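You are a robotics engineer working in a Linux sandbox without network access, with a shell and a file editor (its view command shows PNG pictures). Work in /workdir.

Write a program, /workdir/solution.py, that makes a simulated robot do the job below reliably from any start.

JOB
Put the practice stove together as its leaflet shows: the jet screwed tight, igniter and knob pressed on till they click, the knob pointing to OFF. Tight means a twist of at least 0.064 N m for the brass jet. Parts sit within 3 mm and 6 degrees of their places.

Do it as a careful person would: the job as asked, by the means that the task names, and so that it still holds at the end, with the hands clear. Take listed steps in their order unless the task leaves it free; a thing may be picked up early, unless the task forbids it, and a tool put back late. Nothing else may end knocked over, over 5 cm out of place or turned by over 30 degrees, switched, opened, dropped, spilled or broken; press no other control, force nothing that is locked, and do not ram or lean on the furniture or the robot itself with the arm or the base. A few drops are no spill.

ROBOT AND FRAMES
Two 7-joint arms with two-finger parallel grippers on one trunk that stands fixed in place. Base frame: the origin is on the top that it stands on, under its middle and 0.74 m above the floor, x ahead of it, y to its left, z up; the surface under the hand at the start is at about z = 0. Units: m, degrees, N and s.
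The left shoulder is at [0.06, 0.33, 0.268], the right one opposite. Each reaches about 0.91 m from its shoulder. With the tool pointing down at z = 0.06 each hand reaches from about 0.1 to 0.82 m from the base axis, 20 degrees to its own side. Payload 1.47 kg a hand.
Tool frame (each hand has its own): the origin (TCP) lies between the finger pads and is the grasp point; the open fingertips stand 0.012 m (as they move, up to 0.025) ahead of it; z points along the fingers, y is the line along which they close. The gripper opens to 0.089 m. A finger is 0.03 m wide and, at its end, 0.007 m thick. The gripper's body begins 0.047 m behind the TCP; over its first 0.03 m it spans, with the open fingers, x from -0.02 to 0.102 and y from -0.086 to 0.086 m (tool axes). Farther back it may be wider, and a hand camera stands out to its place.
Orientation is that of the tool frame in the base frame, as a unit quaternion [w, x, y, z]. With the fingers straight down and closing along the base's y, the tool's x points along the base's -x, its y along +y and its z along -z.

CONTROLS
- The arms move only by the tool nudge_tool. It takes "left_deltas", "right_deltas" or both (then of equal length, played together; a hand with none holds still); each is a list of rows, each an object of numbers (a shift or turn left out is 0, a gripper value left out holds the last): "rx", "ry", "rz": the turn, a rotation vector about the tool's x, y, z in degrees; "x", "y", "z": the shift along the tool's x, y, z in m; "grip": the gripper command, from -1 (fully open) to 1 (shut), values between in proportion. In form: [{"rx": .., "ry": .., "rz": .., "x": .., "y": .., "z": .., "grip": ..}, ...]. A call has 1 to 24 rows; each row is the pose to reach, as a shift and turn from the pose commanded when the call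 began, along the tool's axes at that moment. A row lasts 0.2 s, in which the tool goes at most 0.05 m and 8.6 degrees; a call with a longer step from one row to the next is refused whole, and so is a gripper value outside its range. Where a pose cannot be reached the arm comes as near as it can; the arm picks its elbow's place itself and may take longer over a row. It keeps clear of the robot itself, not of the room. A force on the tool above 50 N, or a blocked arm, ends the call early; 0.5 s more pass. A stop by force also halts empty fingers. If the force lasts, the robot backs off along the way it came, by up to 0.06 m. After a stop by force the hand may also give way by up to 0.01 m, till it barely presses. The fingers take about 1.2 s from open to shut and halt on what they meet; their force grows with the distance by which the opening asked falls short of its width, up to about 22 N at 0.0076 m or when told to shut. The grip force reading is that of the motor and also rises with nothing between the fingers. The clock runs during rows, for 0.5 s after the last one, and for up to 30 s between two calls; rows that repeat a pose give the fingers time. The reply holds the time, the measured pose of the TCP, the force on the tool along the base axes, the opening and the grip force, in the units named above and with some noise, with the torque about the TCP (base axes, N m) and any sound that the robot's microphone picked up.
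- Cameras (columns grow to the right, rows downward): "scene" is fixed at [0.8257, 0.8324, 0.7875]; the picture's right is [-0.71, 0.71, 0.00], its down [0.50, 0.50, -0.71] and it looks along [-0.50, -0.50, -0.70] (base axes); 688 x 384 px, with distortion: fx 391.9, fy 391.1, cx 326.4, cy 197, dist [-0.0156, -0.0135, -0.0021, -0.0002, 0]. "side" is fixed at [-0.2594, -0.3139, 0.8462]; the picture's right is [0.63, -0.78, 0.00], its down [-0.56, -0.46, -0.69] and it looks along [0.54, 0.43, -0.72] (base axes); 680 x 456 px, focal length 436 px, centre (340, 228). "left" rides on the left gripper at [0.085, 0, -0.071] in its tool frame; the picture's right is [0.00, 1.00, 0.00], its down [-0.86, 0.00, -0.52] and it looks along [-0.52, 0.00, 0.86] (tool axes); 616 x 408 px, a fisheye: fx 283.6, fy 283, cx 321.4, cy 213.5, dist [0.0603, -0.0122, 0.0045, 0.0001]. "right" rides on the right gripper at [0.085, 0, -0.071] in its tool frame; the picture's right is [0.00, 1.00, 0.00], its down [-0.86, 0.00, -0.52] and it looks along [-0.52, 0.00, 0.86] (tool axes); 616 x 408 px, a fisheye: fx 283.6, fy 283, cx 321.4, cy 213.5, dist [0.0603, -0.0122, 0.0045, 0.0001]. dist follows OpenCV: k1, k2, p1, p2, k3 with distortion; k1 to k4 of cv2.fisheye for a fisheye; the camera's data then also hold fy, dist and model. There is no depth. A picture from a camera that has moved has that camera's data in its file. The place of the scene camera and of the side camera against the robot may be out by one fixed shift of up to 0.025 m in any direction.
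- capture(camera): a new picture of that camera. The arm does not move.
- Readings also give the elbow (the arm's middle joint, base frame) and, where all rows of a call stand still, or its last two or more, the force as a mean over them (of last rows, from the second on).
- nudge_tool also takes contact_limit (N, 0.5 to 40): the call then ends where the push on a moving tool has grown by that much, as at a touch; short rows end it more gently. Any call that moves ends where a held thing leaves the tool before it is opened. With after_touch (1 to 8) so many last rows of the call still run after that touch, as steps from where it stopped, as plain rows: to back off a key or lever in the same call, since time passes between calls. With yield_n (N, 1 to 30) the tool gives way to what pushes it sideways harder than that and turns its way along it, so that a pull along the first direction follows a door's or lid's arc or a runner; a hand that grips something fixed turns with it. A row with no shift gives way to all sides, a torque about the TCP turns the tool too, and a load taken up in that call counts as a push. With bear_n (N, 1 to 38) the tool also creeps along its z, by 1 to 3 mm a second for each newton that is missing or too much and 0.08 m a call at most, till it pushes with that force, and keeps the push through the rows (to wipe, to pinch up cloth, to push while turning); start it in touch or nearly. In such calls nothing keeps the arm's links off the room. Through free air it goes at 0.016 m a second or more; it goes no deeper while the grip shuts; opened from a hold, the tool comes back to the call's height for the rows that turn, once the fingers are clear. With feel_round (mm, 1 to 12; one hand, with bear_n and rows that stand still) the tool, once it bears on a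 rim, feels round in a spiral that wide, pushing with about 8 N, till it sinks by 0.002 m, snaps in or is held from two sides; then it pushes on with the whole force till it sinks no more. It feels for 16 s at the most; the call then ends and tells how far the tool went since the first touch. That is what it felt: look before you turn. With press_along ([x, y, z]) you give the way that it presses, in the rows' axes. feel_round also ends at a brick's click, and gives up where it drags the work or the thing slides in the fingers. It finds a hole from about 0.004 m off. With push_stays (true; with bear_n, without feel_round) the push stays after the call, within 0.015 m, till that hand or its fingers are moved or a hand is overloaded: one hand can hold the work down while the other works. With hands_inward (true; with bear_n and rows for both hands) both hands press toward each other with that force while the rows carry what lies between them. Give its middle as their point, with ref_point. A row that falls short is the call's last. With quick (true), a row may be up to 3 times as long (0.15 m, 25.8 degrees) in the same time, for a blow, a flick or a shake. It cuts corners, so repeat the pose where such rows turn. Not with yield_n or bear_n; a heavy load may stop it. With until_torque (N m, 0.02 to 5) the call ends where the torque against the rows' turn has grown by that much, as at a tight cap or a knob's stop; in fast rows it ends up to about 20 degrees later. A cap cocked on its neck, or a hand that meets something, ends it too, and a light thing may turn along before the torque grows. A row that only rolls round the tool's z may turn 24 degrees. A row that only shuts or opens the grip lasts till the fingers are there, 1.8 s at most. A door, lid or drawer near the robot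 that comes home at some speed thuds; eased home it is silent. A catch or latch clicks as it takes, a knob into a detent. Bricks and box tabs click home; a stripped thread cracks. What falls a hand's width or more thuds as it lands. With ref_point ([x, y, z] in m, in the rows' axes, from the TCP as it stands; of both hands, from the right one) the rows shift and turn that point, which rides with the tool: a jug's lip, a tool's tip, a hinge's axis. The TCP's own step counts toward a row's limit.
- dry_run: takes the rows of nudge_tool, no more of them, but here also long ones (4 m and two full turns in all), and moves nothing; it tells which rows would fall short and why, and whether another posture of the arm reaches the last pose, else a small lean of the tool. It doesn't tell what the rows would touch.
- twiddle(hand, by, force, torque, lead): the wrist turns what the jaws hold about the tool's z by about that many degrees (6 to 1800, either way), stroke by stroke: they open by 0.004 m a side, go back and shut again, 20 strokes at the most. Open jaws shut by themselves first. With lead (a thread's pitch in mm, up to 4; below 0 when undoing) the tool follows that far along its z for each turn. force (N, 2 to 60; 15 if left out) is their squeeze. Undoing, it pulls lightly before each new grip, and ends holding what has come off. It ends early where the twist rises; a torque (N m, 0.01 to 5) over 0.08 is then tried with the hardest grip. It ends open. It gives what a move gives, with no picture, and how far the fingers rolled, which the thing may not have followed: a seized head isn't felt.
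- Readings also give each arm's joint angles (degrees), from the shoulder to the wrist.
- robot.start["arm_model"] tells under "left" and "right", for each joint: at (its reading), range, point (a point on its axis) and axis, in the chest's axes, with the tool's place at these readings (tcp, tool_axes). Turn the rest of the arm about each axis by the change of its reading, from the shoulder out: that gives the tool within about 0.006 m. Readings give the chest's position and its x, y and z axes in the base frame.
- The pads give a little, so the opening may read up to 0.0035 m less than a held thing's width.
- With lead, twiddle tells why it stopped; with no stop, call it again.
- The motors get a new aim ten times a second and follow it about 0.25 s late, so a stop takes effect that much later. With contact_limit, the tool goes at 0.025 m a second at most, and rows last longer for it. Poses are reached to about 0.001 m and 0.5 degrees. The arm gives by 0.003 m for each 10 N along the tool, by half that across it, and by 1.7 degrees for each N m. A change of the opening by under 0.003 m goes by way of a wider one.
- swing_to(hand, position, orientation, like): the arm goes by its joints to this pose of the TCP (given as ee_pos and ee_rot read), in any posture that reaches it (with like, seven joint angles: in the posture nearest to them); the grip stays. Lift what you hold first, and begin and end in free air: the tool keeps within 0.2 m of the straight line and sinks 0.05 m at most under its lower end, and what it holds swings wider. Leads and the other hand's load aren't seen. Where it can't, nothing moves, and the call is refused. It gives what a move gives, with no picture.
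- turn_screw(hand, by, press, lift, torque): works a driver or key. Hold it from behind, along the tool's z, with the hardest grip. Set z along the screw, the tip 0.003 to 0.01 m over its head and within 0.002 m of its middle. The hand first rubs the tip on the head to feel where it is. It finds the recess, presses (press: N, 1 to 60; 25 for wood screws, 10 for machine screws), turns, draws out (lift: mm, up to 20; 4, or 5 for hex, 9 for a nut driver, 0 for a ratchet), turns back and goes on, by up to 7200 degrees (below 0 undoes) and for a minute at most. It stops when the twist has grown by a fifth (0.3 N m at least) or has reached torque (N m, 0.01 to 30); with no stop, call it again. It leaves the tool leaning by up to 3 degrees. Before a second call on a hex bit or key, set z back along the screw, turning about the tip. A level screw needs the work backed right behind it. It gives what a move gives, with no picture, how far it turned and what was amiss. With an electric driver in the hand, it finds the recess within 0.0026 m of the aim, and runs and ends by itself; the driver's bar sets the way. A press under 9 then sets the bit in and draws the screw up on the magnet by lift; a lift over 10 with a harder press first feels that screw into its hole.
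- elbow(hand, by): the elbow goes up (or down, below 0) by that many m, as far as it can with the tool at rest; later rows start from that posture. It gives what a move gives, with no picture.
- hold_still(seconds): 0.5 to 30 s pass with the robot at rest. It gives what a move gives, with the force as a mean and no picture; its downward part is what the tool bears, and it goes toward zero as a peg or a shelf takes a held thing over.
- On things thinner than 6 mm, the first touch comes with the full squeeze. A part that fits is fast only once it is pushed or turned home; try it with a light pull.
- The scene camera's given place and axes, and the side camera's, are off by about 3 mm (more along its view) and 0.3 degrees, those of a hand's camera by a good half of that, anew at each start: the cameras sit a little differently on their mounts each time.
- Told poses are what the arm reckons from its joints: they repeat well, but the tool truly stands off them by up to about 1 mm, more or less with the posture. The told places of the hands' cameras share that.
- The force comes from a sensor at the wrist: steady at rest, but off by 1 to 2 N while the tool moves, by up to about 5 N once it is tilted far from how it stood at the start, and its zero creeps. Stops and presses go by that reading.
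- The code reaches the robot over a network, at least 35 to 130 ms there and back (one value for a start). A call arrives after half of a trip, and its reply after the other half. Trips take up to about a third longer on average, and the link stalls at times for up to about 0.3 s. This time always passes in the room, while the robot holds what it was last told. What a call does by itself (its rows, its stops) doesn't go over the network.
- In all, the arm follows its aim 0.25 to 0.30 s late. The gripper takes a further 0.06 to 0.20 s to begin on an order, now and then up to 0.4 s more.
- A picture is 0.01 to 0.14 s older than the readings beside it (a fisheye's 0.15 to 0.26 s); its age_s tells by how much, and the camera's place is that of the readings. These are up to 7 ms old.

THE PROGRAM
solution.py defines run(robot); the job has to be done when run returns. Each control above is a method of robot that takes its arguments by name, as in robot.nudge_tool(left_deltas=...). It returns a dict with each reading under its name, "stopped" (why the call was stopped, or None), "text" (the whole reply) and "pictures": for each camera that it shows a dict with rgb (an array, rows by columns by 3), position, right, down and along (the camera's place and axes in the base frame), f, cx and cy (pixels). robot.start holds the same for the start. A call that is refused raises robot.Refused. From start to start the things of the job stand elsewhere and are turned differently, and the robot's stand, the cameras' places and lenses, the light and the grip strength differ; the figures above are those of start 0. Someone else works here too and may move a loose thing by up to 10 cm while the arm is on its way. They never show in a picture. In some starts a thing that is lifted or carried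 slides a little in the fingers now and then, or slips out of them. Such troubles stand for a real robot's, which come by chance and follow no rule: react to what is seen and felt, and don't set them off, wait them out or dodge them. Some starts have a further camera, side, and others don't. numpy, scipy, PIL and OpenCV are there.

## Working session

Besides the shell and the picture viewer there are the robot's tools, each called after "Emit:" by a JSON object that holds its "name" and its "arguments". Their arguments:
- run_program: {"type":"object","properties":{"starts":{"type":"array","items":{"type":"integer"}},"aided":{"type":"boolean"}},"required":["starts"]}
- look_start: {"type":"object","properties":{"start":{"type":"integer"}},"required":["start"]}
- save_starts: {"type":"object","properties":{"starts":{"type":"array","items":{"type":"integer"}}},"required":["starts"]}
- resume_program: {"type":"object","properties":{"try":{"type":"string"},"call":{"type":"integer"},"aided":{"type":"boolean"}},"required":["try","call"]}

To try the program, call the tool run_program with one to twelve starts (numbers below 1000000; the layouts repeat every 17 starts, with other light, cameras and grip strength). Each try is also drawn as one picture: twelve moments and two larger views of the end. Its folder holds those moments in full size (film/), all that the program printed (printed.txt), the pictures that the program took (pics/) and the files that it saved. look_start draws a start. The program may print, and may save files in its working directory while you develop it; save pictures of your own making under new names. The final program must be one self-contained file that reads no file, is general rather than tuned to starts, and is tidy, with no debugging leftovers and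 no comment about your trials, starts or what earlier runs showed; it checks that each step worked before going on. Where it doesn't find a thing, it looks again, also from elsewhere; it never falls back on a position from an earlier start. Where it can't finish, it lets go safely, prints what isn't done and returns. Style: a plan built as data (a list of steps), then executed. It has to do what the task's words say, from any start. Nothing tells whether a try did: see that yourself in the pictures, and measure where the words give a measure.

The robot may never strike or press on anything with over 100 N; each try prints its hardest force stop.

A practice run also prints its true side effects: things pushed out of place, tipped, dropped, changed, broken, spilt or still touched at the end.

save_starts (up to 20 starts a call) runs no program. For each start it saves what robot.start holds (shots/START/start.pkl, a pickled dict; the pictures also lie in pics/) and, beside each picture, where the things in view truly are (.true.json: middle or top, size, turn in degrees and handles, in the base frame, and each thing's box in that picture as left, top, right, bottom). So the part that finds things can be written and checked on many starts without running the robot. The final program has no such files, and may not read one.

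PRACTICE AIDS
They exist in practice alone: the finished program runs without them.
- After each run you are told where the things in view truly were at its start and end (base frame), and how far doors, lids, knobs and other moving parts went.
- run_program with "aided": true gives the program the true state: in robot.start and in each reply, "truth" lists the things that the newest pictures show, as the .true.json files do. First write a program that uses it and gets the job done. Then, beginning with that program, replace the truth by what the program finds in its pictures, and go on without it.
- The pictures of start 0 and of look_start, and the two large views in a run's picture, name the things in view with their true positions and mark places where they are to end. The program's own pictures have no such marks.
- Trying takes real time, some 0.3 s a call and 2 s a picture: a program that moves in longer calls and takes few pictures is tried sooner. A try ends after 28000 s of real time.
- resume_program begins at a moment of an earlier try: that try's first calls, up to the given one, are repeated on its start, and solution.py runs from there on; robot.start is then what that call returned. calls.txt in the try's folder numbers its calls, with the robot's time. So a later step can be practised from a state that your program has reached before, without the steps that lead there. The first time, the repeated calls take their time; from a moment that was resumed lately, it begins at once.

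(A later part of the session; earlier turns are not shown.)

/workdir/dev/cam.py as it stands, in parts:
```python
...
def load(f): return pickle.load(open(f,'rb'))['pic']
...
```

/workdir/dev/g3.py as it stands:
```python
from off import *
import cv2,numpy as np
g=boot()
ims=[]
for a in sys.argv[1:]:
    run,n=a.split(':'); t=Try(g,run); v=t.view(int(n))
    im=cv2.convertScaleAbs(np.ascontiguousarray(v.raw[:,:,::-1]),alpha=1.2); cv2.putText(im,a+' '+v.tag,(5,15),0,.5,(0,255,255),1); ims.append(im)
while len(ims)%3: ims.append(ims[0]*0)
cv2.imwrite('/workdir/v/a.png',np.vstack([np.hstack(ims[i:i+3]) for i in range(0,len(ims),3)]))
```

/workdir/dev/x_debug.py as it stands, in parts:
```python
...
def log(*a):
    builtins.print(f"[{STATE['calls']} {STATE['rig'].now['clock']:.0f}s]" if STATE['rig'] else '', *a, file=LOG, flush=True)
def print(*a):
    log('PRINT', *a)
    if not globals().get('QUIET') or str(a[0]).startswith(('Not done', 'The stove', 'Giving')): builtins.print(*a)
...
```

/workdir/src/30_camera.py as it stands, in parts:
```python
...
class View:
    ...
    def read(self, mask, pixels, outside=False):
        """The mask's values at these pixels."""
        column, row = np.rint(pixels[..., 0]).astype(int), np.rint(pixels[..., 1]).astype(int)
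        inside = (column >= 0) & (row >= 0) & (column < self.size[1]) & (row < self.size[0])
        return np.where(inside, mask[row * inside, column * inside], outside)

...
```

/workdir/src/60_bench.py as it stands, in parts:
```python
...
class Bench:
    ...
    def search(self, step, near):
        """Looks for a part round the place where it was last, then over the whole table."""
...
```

```bash
cd /workdir; python3 - <<'E'
import glob,re,collections,numpy as np
C=collections.Counter(); N=collections.Counter()
for r in sorted(glob.glob('runs/019_*')+glob.glob('runs/023_*')):
    out=[]
    for l in open(r+'/log.txt'):
        m=re.search(r'grip (\d+)_([^_]*)_(\w+) (\S+) .*moved \[(.*?)\] \[(.*?)\] \| truth-est \[(.*?)\] tilt (\S+) vs (\S+)',l)
        if not m: continue
        mv=np.array(m[5].split(),float); te=np.array(m[7].split(),float); n=re.sub(r'-\d','',m[2])
        N[n]+=1
        dz=mv[2]-te[2]
        if (abs(mv[2])>2.5 or te[2]<-2.5) and n!='drip-ring': C[n]+=1; out.append(f'{m[1]}:{n}/{m[3][0]} {mv[2]:.0f},{te[2]:.0f}')
    print(r[5:],' | '.join(out))
print(C,N)
E
```

```text
019_start34 053:burner-cup/b -3,0 | 112:pan-prong/p 2,-5 | 113:pan-prong/b -0,-5 | 114:pan-prong/b 0,-5 | 115:pan-prong/b -0,-4 | 116:pan-prong/b 1,-3 | 132:knob/b 3,4 | 138:knob/b 4,-0
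019_start35 057:burner-cup/b 4,-0 | 112:pan-prong/b 3,2 | 118:pan-prong/b 3,0
019_start36 
019_start37 104:knob/p 3,3 | 105:knob/b -3,0
019_start38 109:pan-prong/b 4,0
019_start43 
019_start44 108:knob/b 3,-0
019_start45 
023_start56 
023_start57 163:pan-prong/p 9,10
023_start58 027:igniter/p 19,10 | 028:igniter/b 6,15 | 072:jet/p 3,5
023_start59 050:jet/b 4,9 | 122:burner-cup/b 6,0 | 155:flame-ring/b 4,1 | 224:flame-ring-cover/b 3,0
023_start63 079:flame-ring/p 4,-0 | 102:flame-ring-cover/b 3,1 | 156:crown/b 6,0 | 285:pan-prong/p 5,1
023_start64 066:burner-cup/b 4,1 | 202:pan-prong/p 22,1 | 222:knob/b 7,1
023_start65 051:jet/p -2,-4 | 052:jet/b -0,-4 | 053:jet/b 0,-3 | 054:jet/b 0,-3 | 055:jet/b 0,-4 | 082:flame-ring/b 6,0
023_start67 
Counter({'pan-prong': 11, 'jet': 7, 'knob': 6, 'burner-cup': 4, 'flame-ring': 3, 'igniter': 2, 'flame-ring-cover': 2, 'crown': 1}) Counter({'pan-prong': 134, 'burner-cup': 73, 'jet': 72, 'crown': 61, 'flame-ring-cover': 51, 'igniter': 50, 'crown-cap': 48, 'knob': 48, 'drip-ring': 47, 'flame-ring': 46})
```

```bash
cd /workdir; for s in 56 59 57; do echo "#### $s"; awk '/===== igniter/,/===== jet/' runs/023_start$s/log.txt | grep -v "^.*stove [01]" | cut -c1-190 | tail -n +5; done
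```

```text
#### 56
[77 112s]  refine 018_igniter_pick True 0.80/61 | truth-est [-0.1 -0.5  0. ] tilt 0 vs 0.0
[82 117s]  grip 019_igniter_pick 0.95/19 max 0.95 open 12.8 moved [-0.1 -0.5 -0.1] [-0.1 -0.  -0. ] | truth-est [-0.2 -0.9  0.3] tilt 0 vs 0.1
[90 127s]   INJECTED drop, share 0.94
[90 127s]   DROP at [372.9 130.8 147.8] open 24.5 left the tool
[90 127s] PRINT igniter: it slipped out of the fingers
[106 148s]   guesses 020 0.06 ['1.00f', '1.00f', '0.98t', '0.97t', '0.97t'] | truth-est [ 0.7 36.1 -0. ] tilt 0 vs 0.0
[106 148s]  RECOGNISE 020_igniter_close_in 3 [350.7 155.5 110. ] True 0.04/89 max 0.39 | truth-est [-27.2  26.2   0. ] tilt 0 vs 0.0
[106 148s]  plan left seat from [378.2 130.8  70. ] q [ 32. -13.   0. 142.   0.  50.  62.] [ 32. -12.   0. 144.   0.  48.  63.] lean 0
[112 161s]  refine 023_igniter_pick True 0.27/60 | truth-est [-27.2  26.2   0. ] tilt 0 vs 0.0
[114 163s] PRINT igniter: the fingers did not close on it
[128 181s]   guesses 024 0.06 ['1.00f', '1.00f', '0.95t', '0.94t', '0.94t'] | truth-est [-30.8  -6.   -0. ] tilt 0 vs 0.0
[128 181s]  RECOGNISE 024_igniter_close_in 3 [378.2 130.8  87. ] False 0.22/104 max 0.31 [([0.351, 0.157, 0.087], 0)]
[128 181s]   guesses 024 0.22 ['1.00f', '1.00f', '0.99t', '0.99t', '0.99t'] | truth-est [-32.2  36.2  -0. ] tilt 0 vs 0.0
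[137 197s]   guesses 027 0.06 ['1.00f', '1.00f', '0.97t', '0.97t', '0.96t'] | truth-est [-37.2  61.2  -0. ] tilt 0 vs 0.0
[137 197s]  RECOGNISE 027_igniter_close_in 3 [383.2 120.8  87. ] False 0.21/100 max 0.30 [([0.351, 0.157, 0.087], 0)]
[137 197s]   guesses 027 0.22 ['1.00f', '1.00f', '0.99t', '0.99t', '0.99t'] | truth-est [-37.2  52.2  -0. ] tilt 0 vs 0.0
[146 212s]   guesses 030 0.06 ['1.00f', '1.00f', '0.99t', '0.99t', '0.98t'] | truth-est [-9.5 80.  -0. ] tilt 0 vs 0.0
[146 212s]  RECOGNISE 030_igniter_close_in 3 [388.2 104.8  87. ] False 0.22/109 max 0.38 [([0.351, 0.157, 0.087], 0)]
[146 212s]   guesses 030 0.22 ['1.00f', '1.00f', '1.00t', '0.99t', '0.99t'] | truth-est [14.8 95.2 -0. ] tilt 0 vs 0.0
[146 212s] PRINT SKIPPED igniter not seen nearby
[146 212s] ===== jet real 264
#### 59
[76 118s]  refine 018_igniter_pick True 0.98/60 | truth-est [-0.6 -0.6  0. ] tilt 0 vs 0.0
[81 123s]  grip 019_igniter_pick 0.95/21 max 0.95 open 12.9 moved [0.1 0.3 0.1] [-0.   0.2 -0. ] | truth-est [-0.6 -0.7  0.2] tilt 0 vs 0.2
[84 130s]   INJECTED drop, share 0.91
[84 130s]   DROP at [323.4  79.6 147.3] open 24.3 left the tool
[84 130s] PRINT igniter: it slipped out of the fingers
[99 154s]   guesses 020 0.06 ['1.00f', '1.00f', '0.96t', '0.96t', '0.95t'] | truth-est [17.4 37.4 -0. ] tilt 0 vs 0.0
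[99 154s]  RECOGNISE 020_igniter_close_in 3 [269.7  92.2 110. ] True 0.06/89 max 0.38 | truth-est [-54.6   9.8   0. ] tilt 0 vs 0.0
[99 154s]  plan left seat from [327.6  81.2  70. ] q [  43.  -15.    0.  144.    0.   51. -107.] [  44.  -14.    0.  146.    0.   48. -106.] lean 0
[105 167s]  refine 023_igniter_pick True 0.21/61 | truth-est [-54.6   9.8   0. ] tilt 0 vs 0.0
[107 170s] PRINT igniter: the fingers did not close on it
[119 185s]   guesses 024 0.06 ['1.00f', '1.00f', '0.96t', '0.96t', '0.96t'] | truth-est [-71.8  38.9  -0. ] tilt 0 vs 0.0
[119 185s]  RECOGNISE 024_igniter_close_in 3 [327.6  81.2  87. ] False 0.09/101 max 0.43 [([0.273, 0.091, 0.087], 0)]
[119 185s]   guesses 024 0.22 ['1.00f', '1.00f', '0.99t', '0.99t', '0.99t'] | truth-est [-26.6  46.8  -0. ] tilt 0 vs 0.0
[128 201s]   guesses 027 0.06 ['1.00f', '1.00f', '1.00t', '1.00t', '1.00t'] | truth-est [-2.9 85.5 -0. ] tilt 0 vs 0.0
[128 201s]  RECOGNISE 027_igniter_close_in 3 [299.6  44.2  87. ] False 0.18/89 max 0.62 [([0.273, 0.091, 0.087], 0)]
[128 201s]   guesses 027 0.22 ['1.00f', '1.00f', '1.00t', '0.99t', '0.97t'] | truth-est [-22.6 104.8  -0. ] tilt 0 vs 0.0
[141 227s]   guesses 030 0.06 ['1.00f', '1.00f', '0.97t', '0.97t', '0.97t'] | truth-est [ 5.2 68.5 -0. ] tilt 0 vs 0.0
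[141 227s]  RECOGNISE 030_igniter_close_in 3 [295.6 -13.8  87. ] False 0.22/99 max 0.27 [([0.273, 0.091, 0.087], 0)]
[141 227s]   guesses 030 0.22 ['1.00f', '1.00f', '0.99t', '0.99t', '0.99t'] | truth-est [14.4 51.8 -0. ] tilt 0 vs 0.0
[141 227s] PRINT SKIPPED igniter not seen nearby
[141 227s] ===== jet real 290
#### 57
[74 117s]  refine 018_igniter_pick True 0.92/61 | truth-est [-0.2  0.6  0. ] tilt 0 vs 0.0
[79 122s]  grip 019_igniter_pick 0.95/19 max 0.95 open 12.4 moved [-0.1  0.1 -0.4] [-0.  0.  0.] | truth-est [-0.2  0.1 -0.1] tilt 1 vs 0.1
[83 128s]   INJECTED drop, share 0.83
[83 128s]   DROP at [362.5 633.2  79.1] open 24.4 left the tool
[83 128s] PRINT igniter: it slipped out of the fingers
[95 146s]   guesses 020 0.06 ['1.00t', '1.00t', '1.00t', '1.00t', '1.00t'] | truth-est [ 2.8 -0.   1.9] tilt 101 vs 104.9
[95 146s]  RECOGNISE 020_igniter_close_in 3 [376.3 578.7  30. ] True 0.99/114 max 0.99 | truth-est [-0.4  0.8 -0.3] tilt 101 vs 101.3
[95 146s]  plan left spot [408.7 -42.8  70. ] from [363.9 568.8   8.7] q [-41.  -9.   0. 157.  15.  23. 135.] [ 74.  65.   0.  64. -59. 123. 138.] lean 90
[100 160s]     nudge_tool {'contact_limit': 4} stopped in row 1 (left hand): the force on the tool changed by as much as was asked; the c []
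[102 161s]  refine 023_igniter_pick True 0.61/57 | truth-est [ 0.2  0.8 -0.3] tilt 101 vs 101.3
[107 166s]  grip 024_igniter_pick 0.77/22 max 0.81 open 12.4 moved [-0.2 -0.6  0.2] [ 0.   0.9 -0. ] | truth-est [ 0.6 -0.1  0.2] tilt 101 vs 100.4
[118 181s]  grip 025_igniter_bring 0.91/23 max 0.92 open 12.8 moved [-4.3  0.6  1.1] [-0.1 -0.6 -0. ] | truth-est [-1.5 -1.6  2. ] tilt 2 vs 0.3
[122 186s]     nudge_tool {'contact_limit': 3} stopped in row 10 (left hand): the force on the tool changed by as much as was asked; the  []
[138 214s]   guesses 026 0.06 ['1.00f', '1.00f', '0.97t', '0.96t', '0.96t'] | truth-est [ 13.4 -37.6  -0. ] tilt 0 vs 0.0
[138 214s]  RECOGNISE 026_igniter_close_in 3 [408.7 -42.8  87. ] False 0.00/102 max 0.40 [([0.408, -0.044, 0.087], 0)]
[138 214s]   guesses 026 0.22 ['1.00f', '1.00f', '0.99t', '0.99t', '0.97t'] | truth-est [ 54.3 -69.2  -0. ] tilt 0 vs 0.0
[151 241s]   guesses 029 0.06 ['1.00f', '1.00f', '0.98t', '0.97t', '0.97t'] | truth-est [ 72.5 -56.5  -0. ] tilt 0 vs 0.0
[151 241s]  RECOGNISE 029_igniter_close_in 3 [353.7  25.2  87. ] False 0.12/104 max 0.36 [([0.408, -0.044, 0.087], 0)]
[151 241s]   guesses 029 0.22 ['1.00f', '1.00f', '1.00t', '0.99t', '0.99t'] | truth-est [ 76.3 -65.2  -0. ] tilt 0 vs 0.0
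[160 256s]   guesses 032 0.06 ['1.00f', '1.00f', '0.97t', '0.94t', '0.94t'] | truth-est [ 75.4 -57.9  -0. ] tilt 0 vs 0.0
[160 256s]  RECOGNISE 032_igniter_close_in 3 [331.7  21.2  87. ] False 0.13/102 max 0.22 [([0.408, -0.044, 0.087], 0)]
[160 256s]   guesses 032 0.22 ['1.00f', '1.00f', '0.99t', '0.97t', '0.97t'] | truth-est [ 77.3 -67.2  -0. ] tilt 0 vs 0.0
[160 256s] PRINT SKIPPED igniter not seen nearby
[160 256s] ===== jet real 331
```

```bash
cd /workdir/dev; OMP_NUM_THREADS=1 python3 g3.py 023_start56:20 023_start56:21 023_start56:22 023_start57:26 023_start57:27 023_start57:28 023_start59:20 023_start58:45 023_start58:46; grep -c . ../runs/023_start58/log.txt
```

```text
336
```

View /workdir/v/a.png

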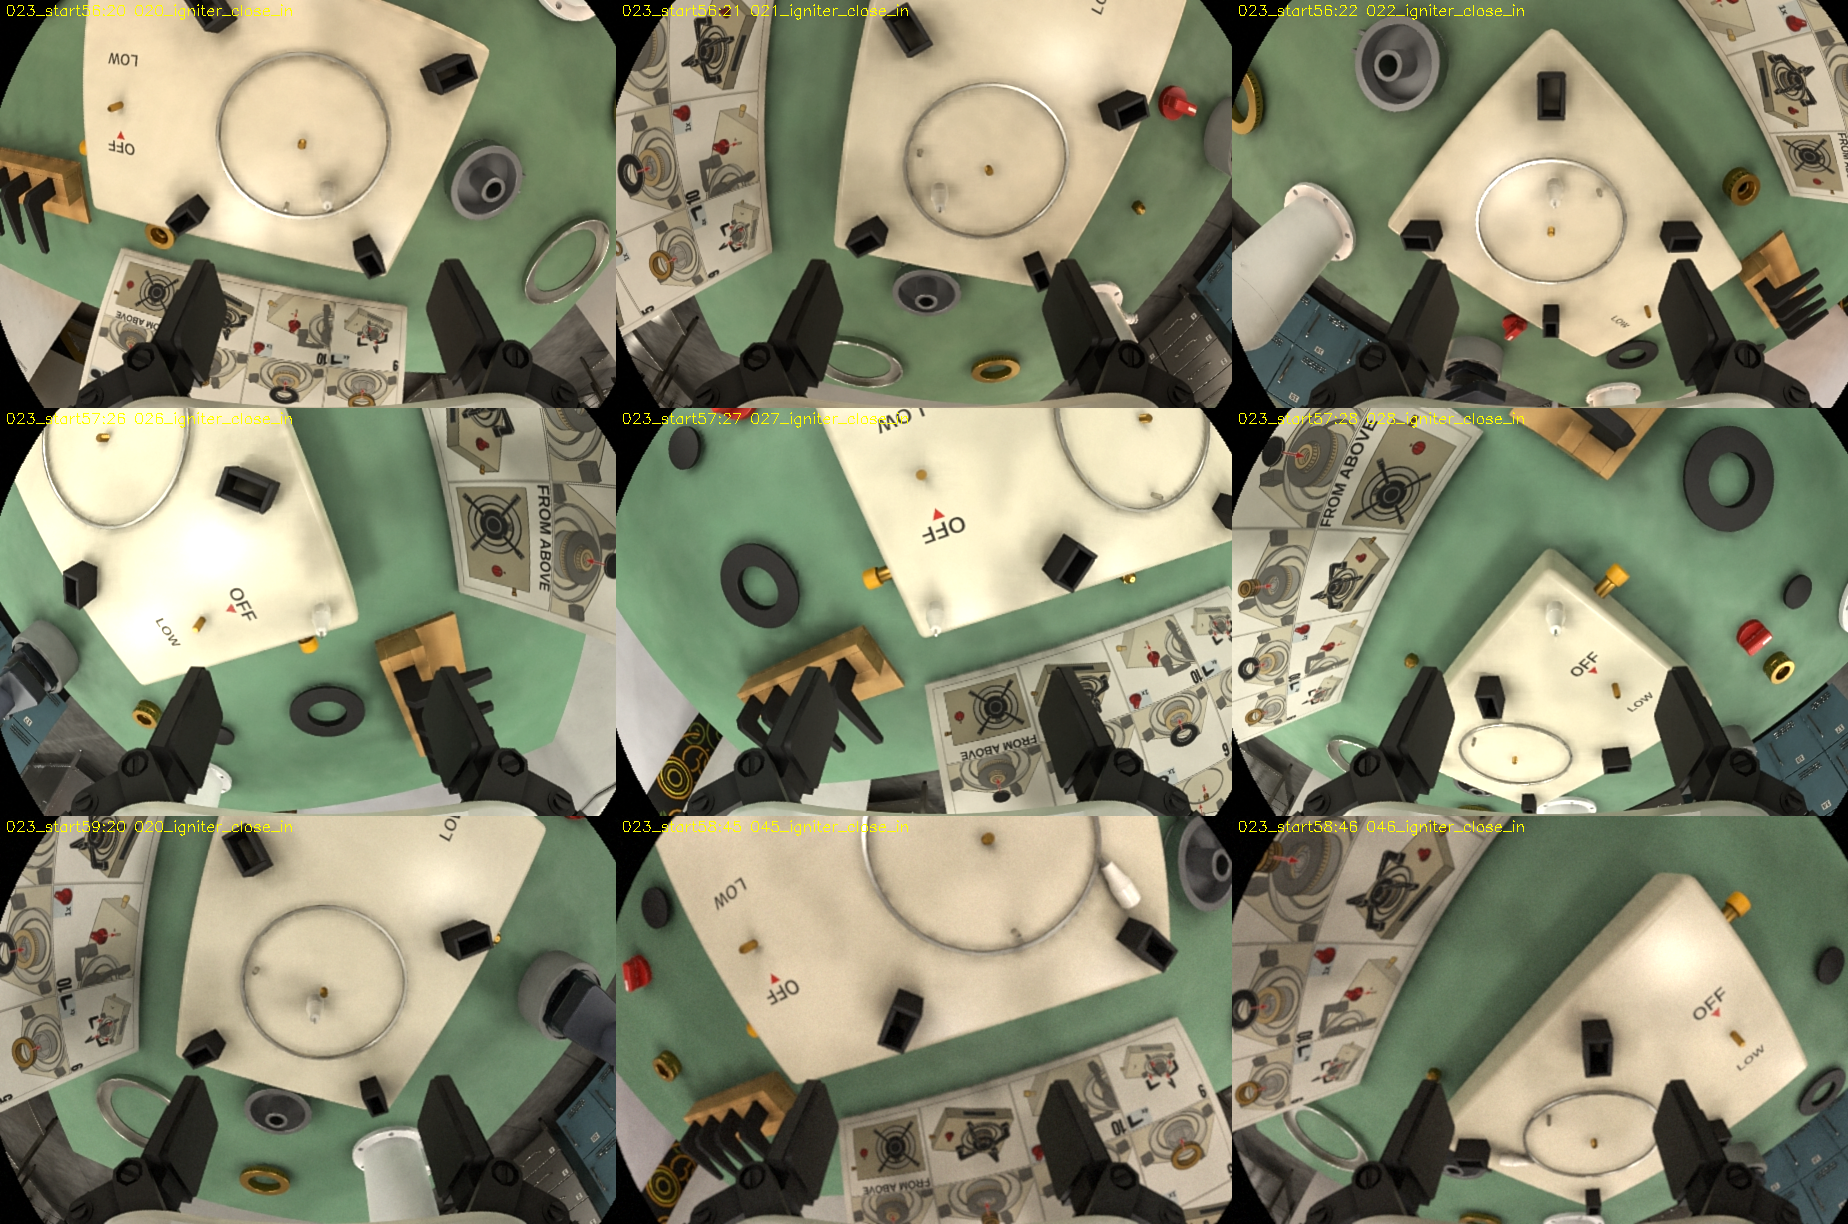

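```bash
cd /workdir; python3 - <<'E'
import glob,re,collections,numpy as np
rows=[]
for r in sorted(glob.glob('runs/019_*')+glob.glob('runs/023_*')):
    L=open(r+'/log.txt').read().split('\n'); step=None
    for i,l in enumerate(L):
        if '=====' in l: step=l.split('===== ')[1].split(' real')[0]
        if 'DROP at' in l:
            inj='INJECTED' in L[i-1]; at=re.search(r'DROP at \[(.*?)\]',l)[1]
            rec=[x for x in L[i:i+14] if 'RECOGNISE' in x]
            res=[]
            for x in rec[:3]:
                m=re.search(r'RECOGNISE (\d+)\S+ \d \[(.*?)\] (\w+) .*?max (\S+) (.*)',x)
                if not m: res.append(x[-60:]); continue
                res.append(f'v{m[1]} {m[3][0]} {m[4]} '+m[5].replace('| truth-est ','')[:64])
                if m[3]=='True': break
            rows.append((step.rstrip(' 1234'),r[-2:],'i' if inj else 'N',np.array(at.split(),float).round(0).astype(int).tolist(),res))
for x in sorted(rows): print(x[0][:10].ljust(10),x[1],x[2],x[3],' ; '.join(x[4][-2:]))
E
```

```text
burner cup 34 N [357, 458, 103] v060 T 0.92 [-0.2  0.5  1. ] tilt 0 vs 0.4
burner cup 34 N [360, 460, 103] v047 T 0.92 [-0.3  0.9  0.2] tilt 0 vs 0.0
burner cup 35 N [270, 609, 103] v047 T 0.92 [0.5 1.7 0.7] tilt 0 vs 0.2
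burner cup 35 N [321, 546, 119] v052 T 0.92 [0.6 1.4 0.3] tilt 0 vs 0.0
burner cup 38 N [270, 319, 103] v056 T 0.95 [-0.7 -0.8  0.8] tilt 0 vs 0.2
burner cup 45 N [130, 681, 176] v036 T 0.92 [-0.6 -0.3  0.2] tilt 0 vs 0.0
burner cup 59 i [259, 279, 162] v099 T 0.87 [ 0.2 -0.8  0.2] tilt 0 vs 0.0
burner cup 64 i [339, 281, 184] v061 T 0.91 [-0.6  0.5  0.2] tilt 0 vs 0.0
burner cup 67 i [291, 227, 183] v045 T 0.94 [ 1.3 -0.1  0.2] tilt 0 vs 0.0
crown      57 i [268, -268, 160] v079 T 0.91 [ 0.7 -0.3  1. ] tilt 26 vs 25.4
crown      59 i [394, -332, 143] v266 T 0.90 [-0.1 -0.1  0.9] tilt 0 vs 0.6
crown      63 i [306, 9, 186] v133 T 0.62 [-0.3 -0.8  0.3] tilt 87 vs 94.2
crown      64 N [116, -76, 99] v103 T 0.93 [-1.1  0.3  0.9] tilt 0 vs 0.6
crown      65 N [496, -125, 99] v093 T 0.92 [-1.1  1.2  0. ] tilt 0 vs 0.0
crown      67 i [318, -59, 189] v068 T 0.87 [ 1.1 -0.2  0. ] tilt 0 vs 0.0
crown cap  58 i [320, 28, 186] v148 T 0.81 [-1.   1.2  3.5] tilt 177 vs 3.9
crown cap  59 i [340, -273, 121] v289 T 1.00 [ 0.6 -0.3  0.5] tilt 0 vs 0.0
crown cap  63 N [189, -253, 88] v186 T 0.98 [-0.2 -0.6  1.5] tilt 0 vs 0.2
crown cap  63 N [319, 33, 195] 
crown cap  63 N [320, 32, 185] v267 T 0.91 [-0.8 -0.8  0.2] tilt 0 vs 0.4
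crown cap  64 i [423, 30, 183] v117 F 0.30 [([-1.602, -1.007, -0.718], 90)] ; v120 F 0.74 [([-1.602, -1.007, -0.718], 90)]
crown cap  67 i [147, -88, 128] v079 T 1.00 [0.7 0.4 4. ] tilt 180 vs 0.7
drip ring  44 N [422, 282, 100] v028 T 0.80 [ 0.6 -0.   0.4] tilt 0 vs 0.0
drip ring  56 i [427, 366, 173] v045 T 0.79 [-0.  -1.2  1.3] tilt 8 vs 8.1
drip ring  59 N [443, 262, 170] v086 T 0.82 [ 0.6 -0.4  1.1] tilt 25 vs 24.7
drip ring  59 i [274, 248, 171] v081 T 0.87 [ 0.9 -0.8  1.1] tilt 9 vs 8.6
drip ring  63 i [499, 330, 149] v061 T 0.84 [ 0.3 -1.2  0.4] tilt 0 vs 0.0
flame ring 56 i [197, 538, 95] v073 T 0.94 [ 0.3 -1.4  0.4] tilt 0 vs 0.0
flame ring 58 i [278, 448, 98] v125 T 0.98 [-0.2  0.6  0.4] tilt 0 vs 0.0
flame ring 59 N [232, 75, 164] v188 T 0.82 [ 0.4 -0.7  0.2] tilt 0 vs 0.0
flame ring 59 i [372, 306, 130] v150 T 0.98 [ 0.6 -0.5  0.4] tilt 0 vs 0.0
flame ring 63 i [366, 60, 209] v080 F 0.27 [([0.403, 0.247, 0.009], 180)] ; v083 T 0.68 [ 0.1 -0.8  6.4] tilt 180 vs 0.6
flame ring 64 N [284, 539, 94] v071 T 0.94 [-0.9  0.1  0.4] tilt 0 vs 0.0
flame ring 56 i [282, 17, 177] v084 T 0.95 [ 1.1  0.4 -0.3] tilt 0 vs 0.4
flame ring 63 N [386, -259, 84] v112 T 0.97 [-0.5 -1.   1.1] tilt 0 vs 0.0
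flame ring 63 N [407, -185, 174] v108 T 0.93 [-0.4 -0.4  1.1] tilt 0 vs 0.0
flame ring 63 i [396, -236, 176] v094 T 0.97 [-1.  -0.5  1.1] tilt 0 vs 0.0
flame ring 64 N [282, -169, 85] v088 T 0.98 [-0.8  0.4  1.2] tilt 0 vs 0.0
flame ring 64 i [311, -116, 144] v093 T 0.97 [-0.1  0.1  1.1] tilt 0 vs 0.0
igniter    56 i [373, 131, 148] v020 T 0.39 [-27.2  26.2   0. ] tilt 0 vs 0.0
igniter    57 i [362, 633, 79] v020 T 0.99 [-0.4  0.8 -0.3] tilt 101 vs 101.3
igniter    58 i [368, 68, 165] v020 T 0.56 [-56.1 -43.9  11.3] tilt 87 vs 107.1
igniter    59 i [323, 80, 147] v020 T 0.38 [-54.6   9.8   0. ] tilt 0 vs 0.0
igniter    63 i [468, 109, 148] v020 T 0.84 [-0.4 -1.2  0. ] tilt 0 vs 0.0
igniter    64 i [142, 649, 91] v020 T 0.99 [-0.2  0.  -0.6] tilt 101 vs 102.5
igniter    65 i [441, -30, 152] v020 T 0.98 [-1.4  0.5  0. ] tilt 0 vs 0.0
igniter    67 i [216, -27, 164] v020 T 0.91 [0.8 0.3 0. ] tilt 0 vs 0.0
jet        56 i [248, 34, 193] v036 T 0.70 [ 0.  -1.3  0. ] tilt 0 vs 0.0
jet        57 i [379, 114, 173] v044 T 0.77 [-0.7  1.3 -0. ] tilt 0 vs 0.0
jet        58 i [408, 94, 182] [434.6 107.6  30. ] False none [([0.525, 0.034, 0.007], 90)] ; v059 T 0.52 [-0.7  0.3  0.9] tilt 90 vs 89.8
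jet        63 i [320, 35, 146] v050 T 0.43 [ 2.  -3.   1.5] tilt 90 vs 95.7
jet        64 i [274, 447, 104] v044 T 0.81 [-0.8 -0.1  0. ] tilt 0 vs 0.0
jet        65 i [452, 136, 150] v029 T 0.69 [-0.   0.9  1.4] tilt 90 vs 90.6
knob       56 i [193, -150, 86] v158 T 0.78 [ 0.6  0.8 -0.8] tilt 0 vs 0.4
knob       57 i [241, -108, 141] v201 T 0.80 [0.1 0.  0.6] tilt 0 vs 0.0
knob       59 i [121, -180, 114] v365 T 0.83 [ 0.  -0.   0.5] tilt 0 vs 0.0
knob       64 i [198, -123, 129] v217 T 0.85 [-0.1  0.5  0.6] tilt 0 vs 0.0
knob       65 i [173, 26, 143] v182 T 0.80 [0.2 0.5 0.6] tilt 0 vs 0.0
knob       67 i [321, -160, 151] v149 T 0.82 [ 0.8  0.1 -0.5] tilt 0 vs 0.2
pan prong  56 i [244, 202, 248] v122 F 0.34 [([0.475, -0.163, 0.044], 2), ([0.334, 0.137, 0.116], 90), ([0.3 ; v125 F 0.28 [([0.475, -0.163, 0.044], 2), ([0.334, 0.137, 0.116], 90), ([0.3
pan prong  56 i [442, -70, 241] v131 T 0.55 [ 6.8 -1.4  1.4] tilt 46 vs 43.9
pan prong  57 N [372, -436, 81] v177 T 0.78 [-1.   0.3 -0. ] tilt 90 vs 90.0
pan prong  57 i [372, -80, 204] v188 T 0.60 [-0.  -0.1 -0. ] tilt 80 vs 79.9
pan prong  57 i [380, -51, 201] v102 F 0.65 [([0.488, -0.157, 0.045], 1), ([0.492, -0.205, 0.044], 2), ([0.4 ; v105 T 0.64 [0.3 0.8 1.3] tilt 90 vs 88.8
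pan prong  57 i [383, -121, 224] v164 F 0.41 [([0.484, -0.152, 0.044], 2), ([0.461, -0.02, 0.005], 90), ([0.4 ; v167 T 0.79 [ 0.7 -0.5 -0. ] tilt 90 vs 90.0
pan prong  57 i [474, -256, 196] v138 T 0.85 [0.  0.3 0.4] tilt 65 vs 65.1
pan prong  58 i [327, 48, 238] v171 F 0.46 [([0.498, -0.265, 0.044], 2), ([0.511, -0.053, 0.005], 90), ([0. ; v174 T 0.76 [-1.2  0.6 -0. ] tilt 90 vs 90.0
pan prong  58 i [485, -124, 161] v191 T 0.78 [ 1.1  1.1 -0. ] tilt 90 vs 90.0
pan prong  59 i [441, -225, 141] v330 T 0.83 [ 0.1 -0.4  0.5] tilt 65 vs 64.8
pan prong  64 N [482, -322, 139] v125 T 0.86 [-1.2 -0.3  0.9] tilt 65 vs 65.1
pan prong  64 i [246, 203, 205] v206 F 0.20 [([0.304, 0.157, 0.104], 15), ([0.486, -0.004, 0.01], 46), ([0.2 ; v209 F 0.19 [([0.304, 0.157, 0.104], 15), ([0.486, -0.004, 0.01], 46), ([0.2
pan prong  64 i [427, 2, 203] v167 F 0.21 [([0.497, -0.172, 0.044], 2), ([0.486, -0.004, 0.01], 46), ([0.2 ; v170 T 0.79 [-1.3 -0.2  0.7] tilt 46 vs 46.3
pan prong  65 N [486, -255, 138] v147 T 0.82 [-1.2  1.1  0.5] tilt 65 vs 65.1
pan prong  65 i [500, -310, 185] v122 T 0.82 [-0.8  1.8  0.7] tilt 65 vs 64.9
pan prong  67 i [245, 103, 203] v105 F 0.42 [([0.514, -0.258, 0.044], 2), ([0.291, 0.182, 0.042], 90), ([0.3 ; v108 T 0.88 [ 1.4 -0.4 -0. ] tilt 90 vs 89.9
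```

```bash
cd /workdir; awk '/===== igniter/,/===== jet/' runs/023_start63/log.txt | cut -c1-200 | tail -n +7 | grep -v guesses | head -60; grep -h "insert" runs/023_start{57,58,64,65,67}/log.txt | awk '{print $4}' | sort | uniq -c; grep -h "SITS False" runs/023_start{56,57,58,64,65,67}/log.txt | cut -c1-170
```

```text
[78 123s]   INJECTED drop, share 0.09
[78 123s]   DROP at [468.  108.9 147.5] open 25.3 left the tool
[78 123s] PRINT igniter: it slipped out of the fingers
[93 148s]  RECOGNISE 020_igniter_close_in 3 [483.1 118.9  30. ] True 0.52/95 max 0.84 | truth-est [-0.4 -1.2  0. ] tilt 0 vs 0.0
[93 148s]  plan right seat from [481.4 118.2  -0. ] q [  47.   36.    0.   89.    0.   54. -103.] [  49.    7.    0.  123.    0.   50. -131.] lean 0
[101 165s]  refine 023_igniter_pick True 0.83/36 | truth-est [-0.8 -1.6  0. ] tilt 0 vs 0.0
[106 170s]  grip 024_igniter_pick 0.95/21 max 1.00 open 12.8 moved [-1.   0.4  1.5] [ 0.   0.7 -0. ] | truth-est [-1.1 -0.5  1.6] tilt 0 vs 0.7
[112 176s]  grip 025_igniter_bring 0.81/21 max 0.81 open 12.8 moved [-0.2  0.3 -0.5] [ 0.  -0.1 -0. ] | truth-est [-1.2 -0.9  1.2] tilt 0 vs 0.6
[112 176s]  stove 0.98/119 [320.  31.] -0.05
[116 182s]     nudge_tool {'contact_limit': 3} stopped in row 7 (right hand): the force on the tool changed by as much as was asked; the  []
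[117 184s]  insert True [ 1.3 -0.7 -1.1]
[120 189s] PRINT igniter: it does not click
[127 196s]  grip 026_igniter_bring 1.00/20 max 1.00 open 12.8 moved [ 0.1 -0.3  0.1] [-0.1  0.   0. ] | truth-est [-1.7 -0.6  0.9] tilt 0 vs 0.6
[146 227s]  RECOGNISE 027_igniter_close_in 3 [481.8 118.6  17. ] True 0.06/144 max 0.89 | truth-est [ 0.1 -0.5  0. ] tilt 0 vs 0.0
[146 227s]  plan left seat from [480.9 119.5   0. ] q [ 27.  12.   0. 127.   0.  41.  -4.] [ 44.  -1.   0. 132.   0.  49. -16.] lean 0
[153 243s]  refine 030_igniter_pick True 0.80/60 | truth-est [ 0.7 -0.8  0. ] tilt 0 vs 0.0
[158 248s]  grip 031_igniter_pick 1.00/20 max 1.00 open 12.8 moved [ 0.  -0.3 -0.1] [-0.1  0.1  0. ] | truth-est [ 0.6 -0.5  0.1] tilt 0 vs 0.2
[163 253s]  grip 032_igniter_bring 1.00/21 max 1.00 open 12.8 moved [-0.1 -0.   0. ] [ 0.  -0.7 -0. ] | truth-est [-0.3 -0.6  0.1] tilt 0 vs 0.5
[163 253s]  stove 1.00/168 [320.1  30.4] -0.07
[167 259s]     nudge_tool {'contact_limit': 3} stopped in row 10 (left hand): the force on the tool changed by as much as was asked; the  []
[167 259s]  insert True [ 0.   0.1 -0.6]
[170 264s] PRINT igniter: it does not click
[175 271s]  grip 033_igniter_bring 0.81/21 max 0.81 open 12.8 moved [-0.5  0.1 -2. ] [0.  0.4 0. ] | truth-est [ 1.4 -0.6  0.9] tilt 1 vs 0.1
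[179 277s]     nudge_tool {'contact_limit': 3} stopped in row 9 (left hand): the force on the tool changed by as much as was asked; the c []
[192 295s]  RECOGNISE 034_igniter_close_in 3 [480.3 119.8  17. ] True 0.45/102 max 0.93 | truth-est [-0.2 -0.4  0. ] tilt 0 vs 0.0
[192 295s]  plan right seat from [481.2 119.4   0. ] q [47. 36.  0. 89.  0. 54. 17.] [ 49.   7.   0. 123.   0.  50.  49.] lean 0
[202 316s]  refine 037_igniter_pick True 0.84/61 | truth-est [-0.  -0.3  0. ] tilt 0 vs 0.0
[207 322s]  grip 038_igniter_pick 0.75/20 max 0.75 open 12.8 moved [-0.2  0.  -0.4] [ 0.1  0.  -0. ] | truth-est [ 0.5 -0.1  0.5] tilt 0 vs 0.1
[213 328s]  grip 039_igniter_bring 1.00/19 max 1.00 open 12.8 moved [-0.  -0.  -0.2] [ 0.  -0.3 -0. ] | truth-est [ 0.3 -0.8  0.6] tilt 0 vs 0.5
[213 328s]  stove 1.00/128 [320.2  30.5] 0.02
[217 334s]     nudge_tool {'contact_limit': 3} stopped in row 10 (right hand): the force on the tool changed by as much as was asked; the []
[217 334s]  insert True [-0.4 -0.3  0.5]
[220 339s] PRINT igniter: it does not click
[227 346s]  grip 040_igniter_bring 0.72/18 max 0.75 open 12.8 moved [-0.9  0.1  1.7] [ 0.  1. -0.] | truth-est [ 1.1 -0.2  1.3] tilt 0 vs 0.9
[231 352s]     nudge_tool {'contact_limit': 3} stopped in row 10 (right hand): the force on the tool changed by as much as was asked; the []
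[247 379s]  RECOGNISE 041_igniter_close_in 3 [481.  119.3  17. ] True 0.12/108 max 0.88 | truth-est [-0.  -0.5 -0.6] tilt 0 vs 0.3
[247 379s]  plan left seat from [482.1 119.5   0.6] q [  27.   12.    0.  127.   -0.   41. -123.] [  44.   -1.    0.  132.    0.   49. -106.] lean 0
[253 390s]  refine 044_igniter_pick True 0.91/22 | truth-est [ 0.6 -0.6 -0.6] tilt 0 vs 0.3
[258 396s]  grip 045_igniter_pick 0.75/20 max 0.75 open 12.8 moved [ 0.   0.4 -0.4] [0.1 0.5 0. ] | truth-est [ 0.  -0.9 -0.3] tilt 0 vs 0.3
[263 400s]  grip 046_igniter_bring 0.95/20 max 0.95 open 12.8 moved [-0.   0.3  0.2] [-0.1 -0.6  0. ] | truth-est [ 0.4 -0.4 -0.8] tilt 0 vs 0.3
[263 400s]  stove 1.00/142 [320.3  30.8] -0.04
[267 406s]     nudge_tool {'contact_limit': 3} stopped in row 10 (left hand): the force on the tool changed by as much as was asked; the  ['heard: snap']
[267 406s]  insert True [-0.3 -0.1  0.6]
[269 409s] ===== jet real 569
      3 False
     54 True
[790 1311s]  SITS False 0.29/291 key 0.50 [0.3 0.5 1.9] tilt 2.5 yaw 1.4 | truth-est [-4.  -5.   0.4] tilt 81 vs 0.0
[800 1324s]  SITS False 0.14/417 key 0.50 [1.4 1.  3.2] tilt 4.6 yaw -0.8 | truth-est [-4.3 -5.1  0.4] tilt 81 vs 0.0
[473 800s]  SITS False 0.72/1726 key 0.50 [-1.6 -3.2  2.9] tilt 2.0 yaw -0.0 | truth-est [-3.3 -1.9  3.4] tilt 2 vs 0.0
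[482 813s]  SITS False 0.68/2583 key 0.50 [-1.8 -3.1  2. ] tilt 2.1 yaw -0.0 | truth-est [-3.3 -1.8  3.4] tilt 2 vs 0.0
[522 881s]  SITS False 0.62/1774 key 0.50 [-2.8  1.4  2.8] tilt 2.3 yaw 0.0 | truth-est [-3.5  2.   3.4] tilt 2 vs 0.0
[530 892s]  SITS False 0.61/2658 key 0.50 [-2.8  1.6  2.7] tilt 2.2 yaw 0.0 | truth-est [-3.5  2.1  3.4] tilt 2 vs 0.0
[512 870s]  SITS False 0.35/167 key 0.50 [ 0.1  0.4 -1.6] tilt 5.5 yaw -0.0 | truth-est [ 1.6 -1.1  6.5] tilt 180 vs 0.0
```

```bash
cd /workdir; cat > solution.py <<'E'
import numpy as np
def ring(r):
    return [(t['centre'], t['tilt'], t['yaw']) for t in r.get('truth') or [] if t['name'] in ('spark igniter',)]
def show(tag,r):
    print(tag, r['left_ee_pos'], r['left_force'], r.get('left_mean force'), r['left_opening'], (r.get('stopped') or '')[:60], [l for l in r['text'].split('\n') if l.startswith('heard')])
def run(robot):
    s=robot.start
    show('start',s)
    print(ring(robot.capture(camera='left')))
    show('push',robot.nudge_tool(left_deltas=[{}]*5, bear_n=10))
    print(ring(robot.capture(camera='left')))
    for i in range(6):
        show('pull',robot.nudge_tool(left_deltas=[{'z':-0.0015}]*4))
        print(ring(robot.capture(camera='left')))
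    show('down',robot.nudge_tool(left_deltas=[{'z':0.0025*i} for i in range(1,6)],contact_limit=3))
    print(ring(robot.capture(camera='left')))
E
sed -n '164,172p' runs/023_start63/calls.txt; python3 - <<'E'
import pickle,glob
for n in (25,32,39,46):
    d=pickle.load(open(glob.glob(f'/workdir/runs/023_start63/{n:03d}_*.pkl')[0],'rb'))
    print([t for t in d['r']['truth'] if 'igniter' in t['name']])
E
```

```text
164 254.1 s nudge_tool
165 255.0 s nudge_tool
166 255.8 s nudge_tool
167 258.7 s nudge_tool
168 260.3 s nudge_tool
169 262.0 s nudge_tool
170 263.6 s nudge_tool
171 265.7 s nudge_tool
172 267.7 s swing_to
[{'name': 'spark igniter', 'centre': [0.374, 0.03, 0.134], 'size': [0.013, 0.013, 0.034], 'yaw': 98.0, 'tilt': 0, 'foot_top_z': [0.117, 0.151]}]
[{'name': 'spark igniter', 'centre': [0.373, 0.031, 0.134], 'size': [0.013, 0.013, 0.034], 'yaw': 53.0, 'tilt': 0, 'foot_top_z': [0.117, 0.151]}]
[{'name': 'spark igniter', 'centre': [0.373, 0.03, 0.135], 'size': [0.013, 0.013, 0.034], 'yaw': 56.0, 'tilt': 0, 'foot_top_z': [0.118, 0.152]}]
[{'name': 'spark igniter', 'centre': [0.373, 0.03, 0.132], 'size': [0.013, 0.013, 0.034], 'yaw': 89.0, 'tilt': 0, 'foot_top_z': [0.115, 0.149]}]
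```

Emit:
{"name": "resume_program", "arguments": {"try": "023_start63", "call": 167, "aided": true}}

```text
start 63: the program ran to its end; ended at 271 s after 17 calls; force stops 0; side effects: ring igniter is still touched; picture: runs/024_start63/film.png
truly, at the start (base frame, m): drip ring middle [0.573, 0.374, 0.007], turned 96.0 degrees; burner cup middle [0.31, 0.272, 0.018], turned 171.0 degrees; brass flame ring middle [0.333, 0.412, 0.009], turned 5.0 degrees; flame ring cover middle [0.362, -0.276, 0.006], turned -74.0 degrees; brass crown middle [0.129, -0.137, 0.011], turned 38.0 degrees; crown cap middle [0.189, -0.253, 0.007], turned 173.0 degrees; pan prong middle [0.536, -0.27, 0.044], turned -158.0 degrees; pan prong middle [0.555, -0.316, 0.044], turned -158.0 degrees; pan prong middle [0.573, -0.363, 0.044], turned -158.0 degrees; pan prong middle [0.592, -0.409, 0.044], turned -158.0 degrees; brass jet middle [0.197, 0.201, 0.008], turned 65.0 degrees; spark igniter middle [0.497, 0.128, 0.017], turned 61.0 degrees; stove knob middle [0.271, -0.407, 0.014], turned 73.0 degrees; stove leaflet middle [0.636, 0.026, 0.133], turned -90.0 degrees; prong holder middle [0.558, -0.342, 0.018], turned -68.0 degrees; practice stove middle [0.32, -0.026, 0.047], turned -90.0 degrees
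truly, at the end (base frame, m): drip ring middle [0.573, 0.374, 0.007], turned 96.0 degrees; burner cup middle [0.31, 0.272, 0.018], turned 171.0 degrees; brass flame ring middle [0.333, 0.412, 0.009], turned 5.0 degrees; flame ring cover middle [0.362, -0.276, 0.006], turned -74.0 degrees; brass crown middle [0.129, -0.137, 0.011], turned 38.0 degrees; crown cap middle [0.189, -0.253, 0.007], turned 173.0 degrees; pan prong middle [0.536, -0.27, 0.044], turned -158.0 degrees; pan prong middle [0.555, -0.316, 0.044], turned -158.0 degrees; pan prong middle [0.573, -0.363, 0.044], turned -158.0 degrees; pan prong middle [0.592, -0.409, 0.044], turned -158.0 degrees; brass jet middle [0.197, 0.201, 0.008], turned 65.0 degrees; spark igniter middle [0.373, 0.03, 0.088], turned 53.0 degrees; stove knob middle [0.271, -0.407, 0.014], turned 73.0 degrees; practice stove middle [0.32, -0.026, 0.047], turned -90.0 degrees; stove leaflet middle [0.636, 0.026, 0.133], turned -90.0 degrees; prong holder middle [0.558, -0.342, 0.018], turned -68.0 degrees
start [0.3728, 0.0303, 0.0995] [-0.7, 0.6, 1.5] None 0.0128 stopped in row 10 (left hand): the force on the tool changed []
[([0.373, 0.03, 0.088], 0, 52.0)]
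push [0.3729, 0.0302, 0.099] [-3.9, 3.4, 9.6] [-3.74, 3.32, 8.87] 0.0128  []
[([0.373, 0.029, 0.088], 0, 52.0)]
pull [0.373, 0.0302, 0.0991] [-3.0, 2.6, 7.5] [-3.06, 2.79, 7.54] 0.0128  []
[([0.373, 0.029, 0.088], 0, 52.0)]
pull [0.3729, 0.0303, 0.099] [-1.3, 1.0, 2.8] [-1.32, 1.06, 3.17] 0.0128  ['heard: snap']
[([0.373, 0.03, 0.088], 0, 52.0)]
pull [0.3729, 0.0303, 0.0995] [-0.6, 0.3, 1.5] [-0.57, 0.31, 1.56] 0.0128  ['heard: pop']
[([0.373, 0.03, 0.088], 0, 53.0)]
pull [0.3726, 0.0304, 0.1008] [-0.9, 0.7, 0.6] [-0.7, 0.4, 0.34] 0.0128  []
[([0.373, 0.03, 0.089], 0, 53.0)]
pull [0.3725, 0.0308, 0.1026] [-0.6, 0.4, 0.3] [-0.73, 0.35, 0.35] 0.0128  []
[([0.373, 0.03, 0.091], 0, 53.0)]
pull [0.3726, 0.0307, 0.1036] [-0.5, 0.1, 0.2] [-0.49, 0.26, 0.18] 0.0128  []
[([0.373, 0.03, 0.092], 0, 53.0)]
down [0.3731, 0.0305, 0.0994] [-0.5, 0.4, 1.7] None 0.0128 stopped in row 4 (left hand): the force on the tool changed  []
[([0.373, 0.03, 0.088], 0, 53.0)]
```

```bash
cd /workdir; cat > solution.py <<'E'
import numpy as np
def ring(r):
    return [(t['centre'], t['tilt'], t['yaw'],t['foot_top_z']) for t in r.get('truth') or [] if t['name'] in ('spark igniter',)]
def show(tag,r):
    print(tag, r['left_ee_pos'], r['left_force'], r.get('left_mean force'), r['left_torque'], r['left_opening'], (r.get('stopped') or '')[:60], [l for l in r['text'].split('\n') if l.startswith('heard')])
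def run(robot):
    s=robot.start
    show('start',s)
    for f in (2,3,4,5,6,8,10,14):
        show(f,robot.nudge_tool(left_deltas=[{}]*5, bear_n=f))
    print(ring(robot.capture(camera='left')))
    show('open',robot.nudge_tool(left_deltas=[{'grip':0.5}]))
    print(ring(robot.capture(camera='left')))
    show('up',robot.nudge_tool(left_deltas=[{'z':-0.004}]))
    show('shut',robot.nudge_tool(left_deltas=[{'grip':1}]))
    for i in range(5):
        show('pull',robot.nudge_tool(left_deltas=[{'z':-0.001}]*4))
    print(ring(robot.capture(camera='left')))
E
```

```text
(no output)
```

Emit:
{"name": "resume_program", "arguments": {"try": "023_start63", "call": 167, "aided": true}}

```text
start 63: the program ran to its end; ended at 283 s after 19 calls; force stops 0; side effects: ring igniter is still touched; picture: runs/025_start63/film.png
truly, at the start (base frame, m): drip ring middle [0.573, 0.374, 0.007], turned 96.0 degrees; burner cup middle [0.31, 0.272, 0.018], turned 171.0 degrees; brass flame ring middle [0.333, 0.412, 0.009], turned 5.0 degrees; flame ring cover middle [0.362, -0.276, 0.006], turned -74.0 degrees; brass crown middle [0.129, -0.137, 0.011], turned 38.0 degrees; crown cap middle [0.189, -0.253, 0.007], turned 173.0 degrees; pan prong middle [0.536, -0.27, 0.044], turned -158.0 degrees; pan prong middle [0.555, -0.316, 0.044], turned -158.0 degrees; pan prong middle [0.573, -0.363, 0.044], turned -158.0 degrees; pan prong middle [0.592, -0.409, 0.044], turned -158.0 degrees; brass jet middle [0.197, 0.201, 0.008], turned 65.0 degrees; spark igniter middle [0.497, 0.128, 0.017], turned 61.0 degrees; stove knob middle [0.271, -0.407, 0.014], turned 73.0 degrees; stove leaflet middle [0.636, 0.026, 0.133], turned -90.0 degrees; prong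 holder middle [0.558, -0.342, 0.018], turned -68.0 degrees; practice stove middle [0.32, -0.026, 0.047], turned -90.0 degrees
truly, at the end (base frame, m): drip ring middle [0.573, 0.374, 0.007], turned 96.0 degrees; burner cup middle [0.31, 0.272, 0.018], turned 171.0 degrees; brass flame ring middle [0.333, 0.412, 0.009], turned 5.0 degrees; flame ring cover middle [0.362, -0.276, 0.006], turned -74.0 degrees; brass crown middle [0.129, -0.137, 0.011], turned 38.0 degrees; crown cap middle [0.189, -0.253, 0.007], turned 173.0 degrees; pan prong middle [0.536, -0.27, 0.044], turned -158.0 degrees; pan prong middle [0.555, -0.316, 0.044], turned -158.0 degrees; pan prong middle [0.573, -0.363, 0.044], turned -158.0 degrees; pan prong middle [0.592, -0.409, 0.044], turned -158.0 degrees; brass jet middle [0.197, 0.201, 0.008], turned 65.0 degrees; spark igniter middle [0.373, 0.03, 0.09], turned 53.0 degrees; stove knob middle [0.271, -0.407, 0.014], turned 73.0 degrees; practice stove middle [0.32, -0.026, 0.047], turned -90.0 degrees; stove leaflet middle [0.636, 0.026, 0.133], turned -90.0 degrees; prong holder middle [0.558, -0.342, 0.018], turned -68.0 degrees
start [0.3726, 0.0307, 0.1001] [-0.5, 1.1, -0.5] None [-0.06, -0.11, 0.04] 0.0128 stopped in row 10 (left hand): the force on the tool changed ['heard: snap']
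2 [0.3726, 0.0308, 0.1001] [-1.5, 1.7, 2.6] [-1.48, 1.88, 2.2] [-0.05, -0.06, 0.02] 0.0128  []
3 [0.3726, 0.0308, 0.1001] [-1.4, 1.7, 2.9] [-1.38, 1.67, 2.83] [-0.06, -0.06, 0.03] 0.0128  []
4 [0.3726, 0.0308, 0.1001] [-1.4, 1.5, 3.1] [-1.63, 1.82, 3.53] [-0.04, -0.05, 0.03] 0.0128  []
5 [0.3726, 0.0308, 0.1001] [-2.2, 2.2, 4.9] [-2.14, 2.2, 4.95] [-0.01, -0.04, 0.03] 0.0128  []
6 [0.3726, 0.0308, 0.1001] [-2.5, 2.4, 5.2] [-2.58, 2.5, 5.65] [-0.03, -0.07, 0.03] 0.0128  []
8 [0.3726, 0.0308, 0.1] [-3.6, 3.1, 7.5] [-3.66, 3.26, 7.69] [-0.01, -0.08, 0.03] 0.0128  []
10 [0.3726, 0.0307, 0.1] [-4.7, 4.0, 10.0] [-4.28, 3.82, 9.4] [0.03, -0.04, 0.03] 0.0128  []
14 [0.3727, 0.0307, 0.0999] [-6.0, 5.3, 13.7] [-5.87, 5.29, 13.49] [0.06, -0.01, 0.0] 0.0128  []
[([0.373, 0.03, 0.087], 0, 52.0, [0.07, 0.104])]
open [0.3727, 0.0307, 0.0999] [-0.6, 0.4, 0.2] [-0.76, 0.41, 0.32] [-0.09, -0.13, 0.02] 0.0224  []
[([0.373, 0.03, 0.087], 0, 52.0, [0.07, 0.104])]
up [0.3732, 0.0304, 0.099] [-0.5, 0.3, 3.0] None [-0.03, -0.11, 0.01] 0.0224  []
shut [0.3731, 0.0301, 0.099] [-1.5, 1.0, 4.9] [-1.13, 1.07, 4.52] [-0.06, -0.05, 0.02] 0.0128  []
pull [0.3731, 0.0302, 0.099] [0.7, -2.0, 2.4] [0.58, -2.0, 2.12] [-0.09, -0.08, 0.01] 0.0128  []
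pull [0.373, 0.0302, 0.099] [1.1, -2.5, 0.7] [1.46, -2.75, 0.02] [-0.14, -0.14, 0.02] 0.0128  []
pull [0.373, 0.0302, 0.099] [2.3, -3.3, -2.0] [2.29, -3.53, -2.12] [-0.18, -0.15, 0.0] 0.0128  []
pull [0.373, 0.0303, 0.099] [3.3, -4.4, -4.3] [3.16, -4.3, -4.4] [-0.16, -0.14, 0.0] 0.0128  []
pull [0.3726, 0.0308, 0.1019] [0.4, -2.0, -0.4] [0.92, -2.24, -0.74] [-0.08, -0.2, 0.01] 0.0128  ['heard: pop']
[([0.373, 0.03, 0.09], 0, 53.0, [0.073, 0.107])]
```

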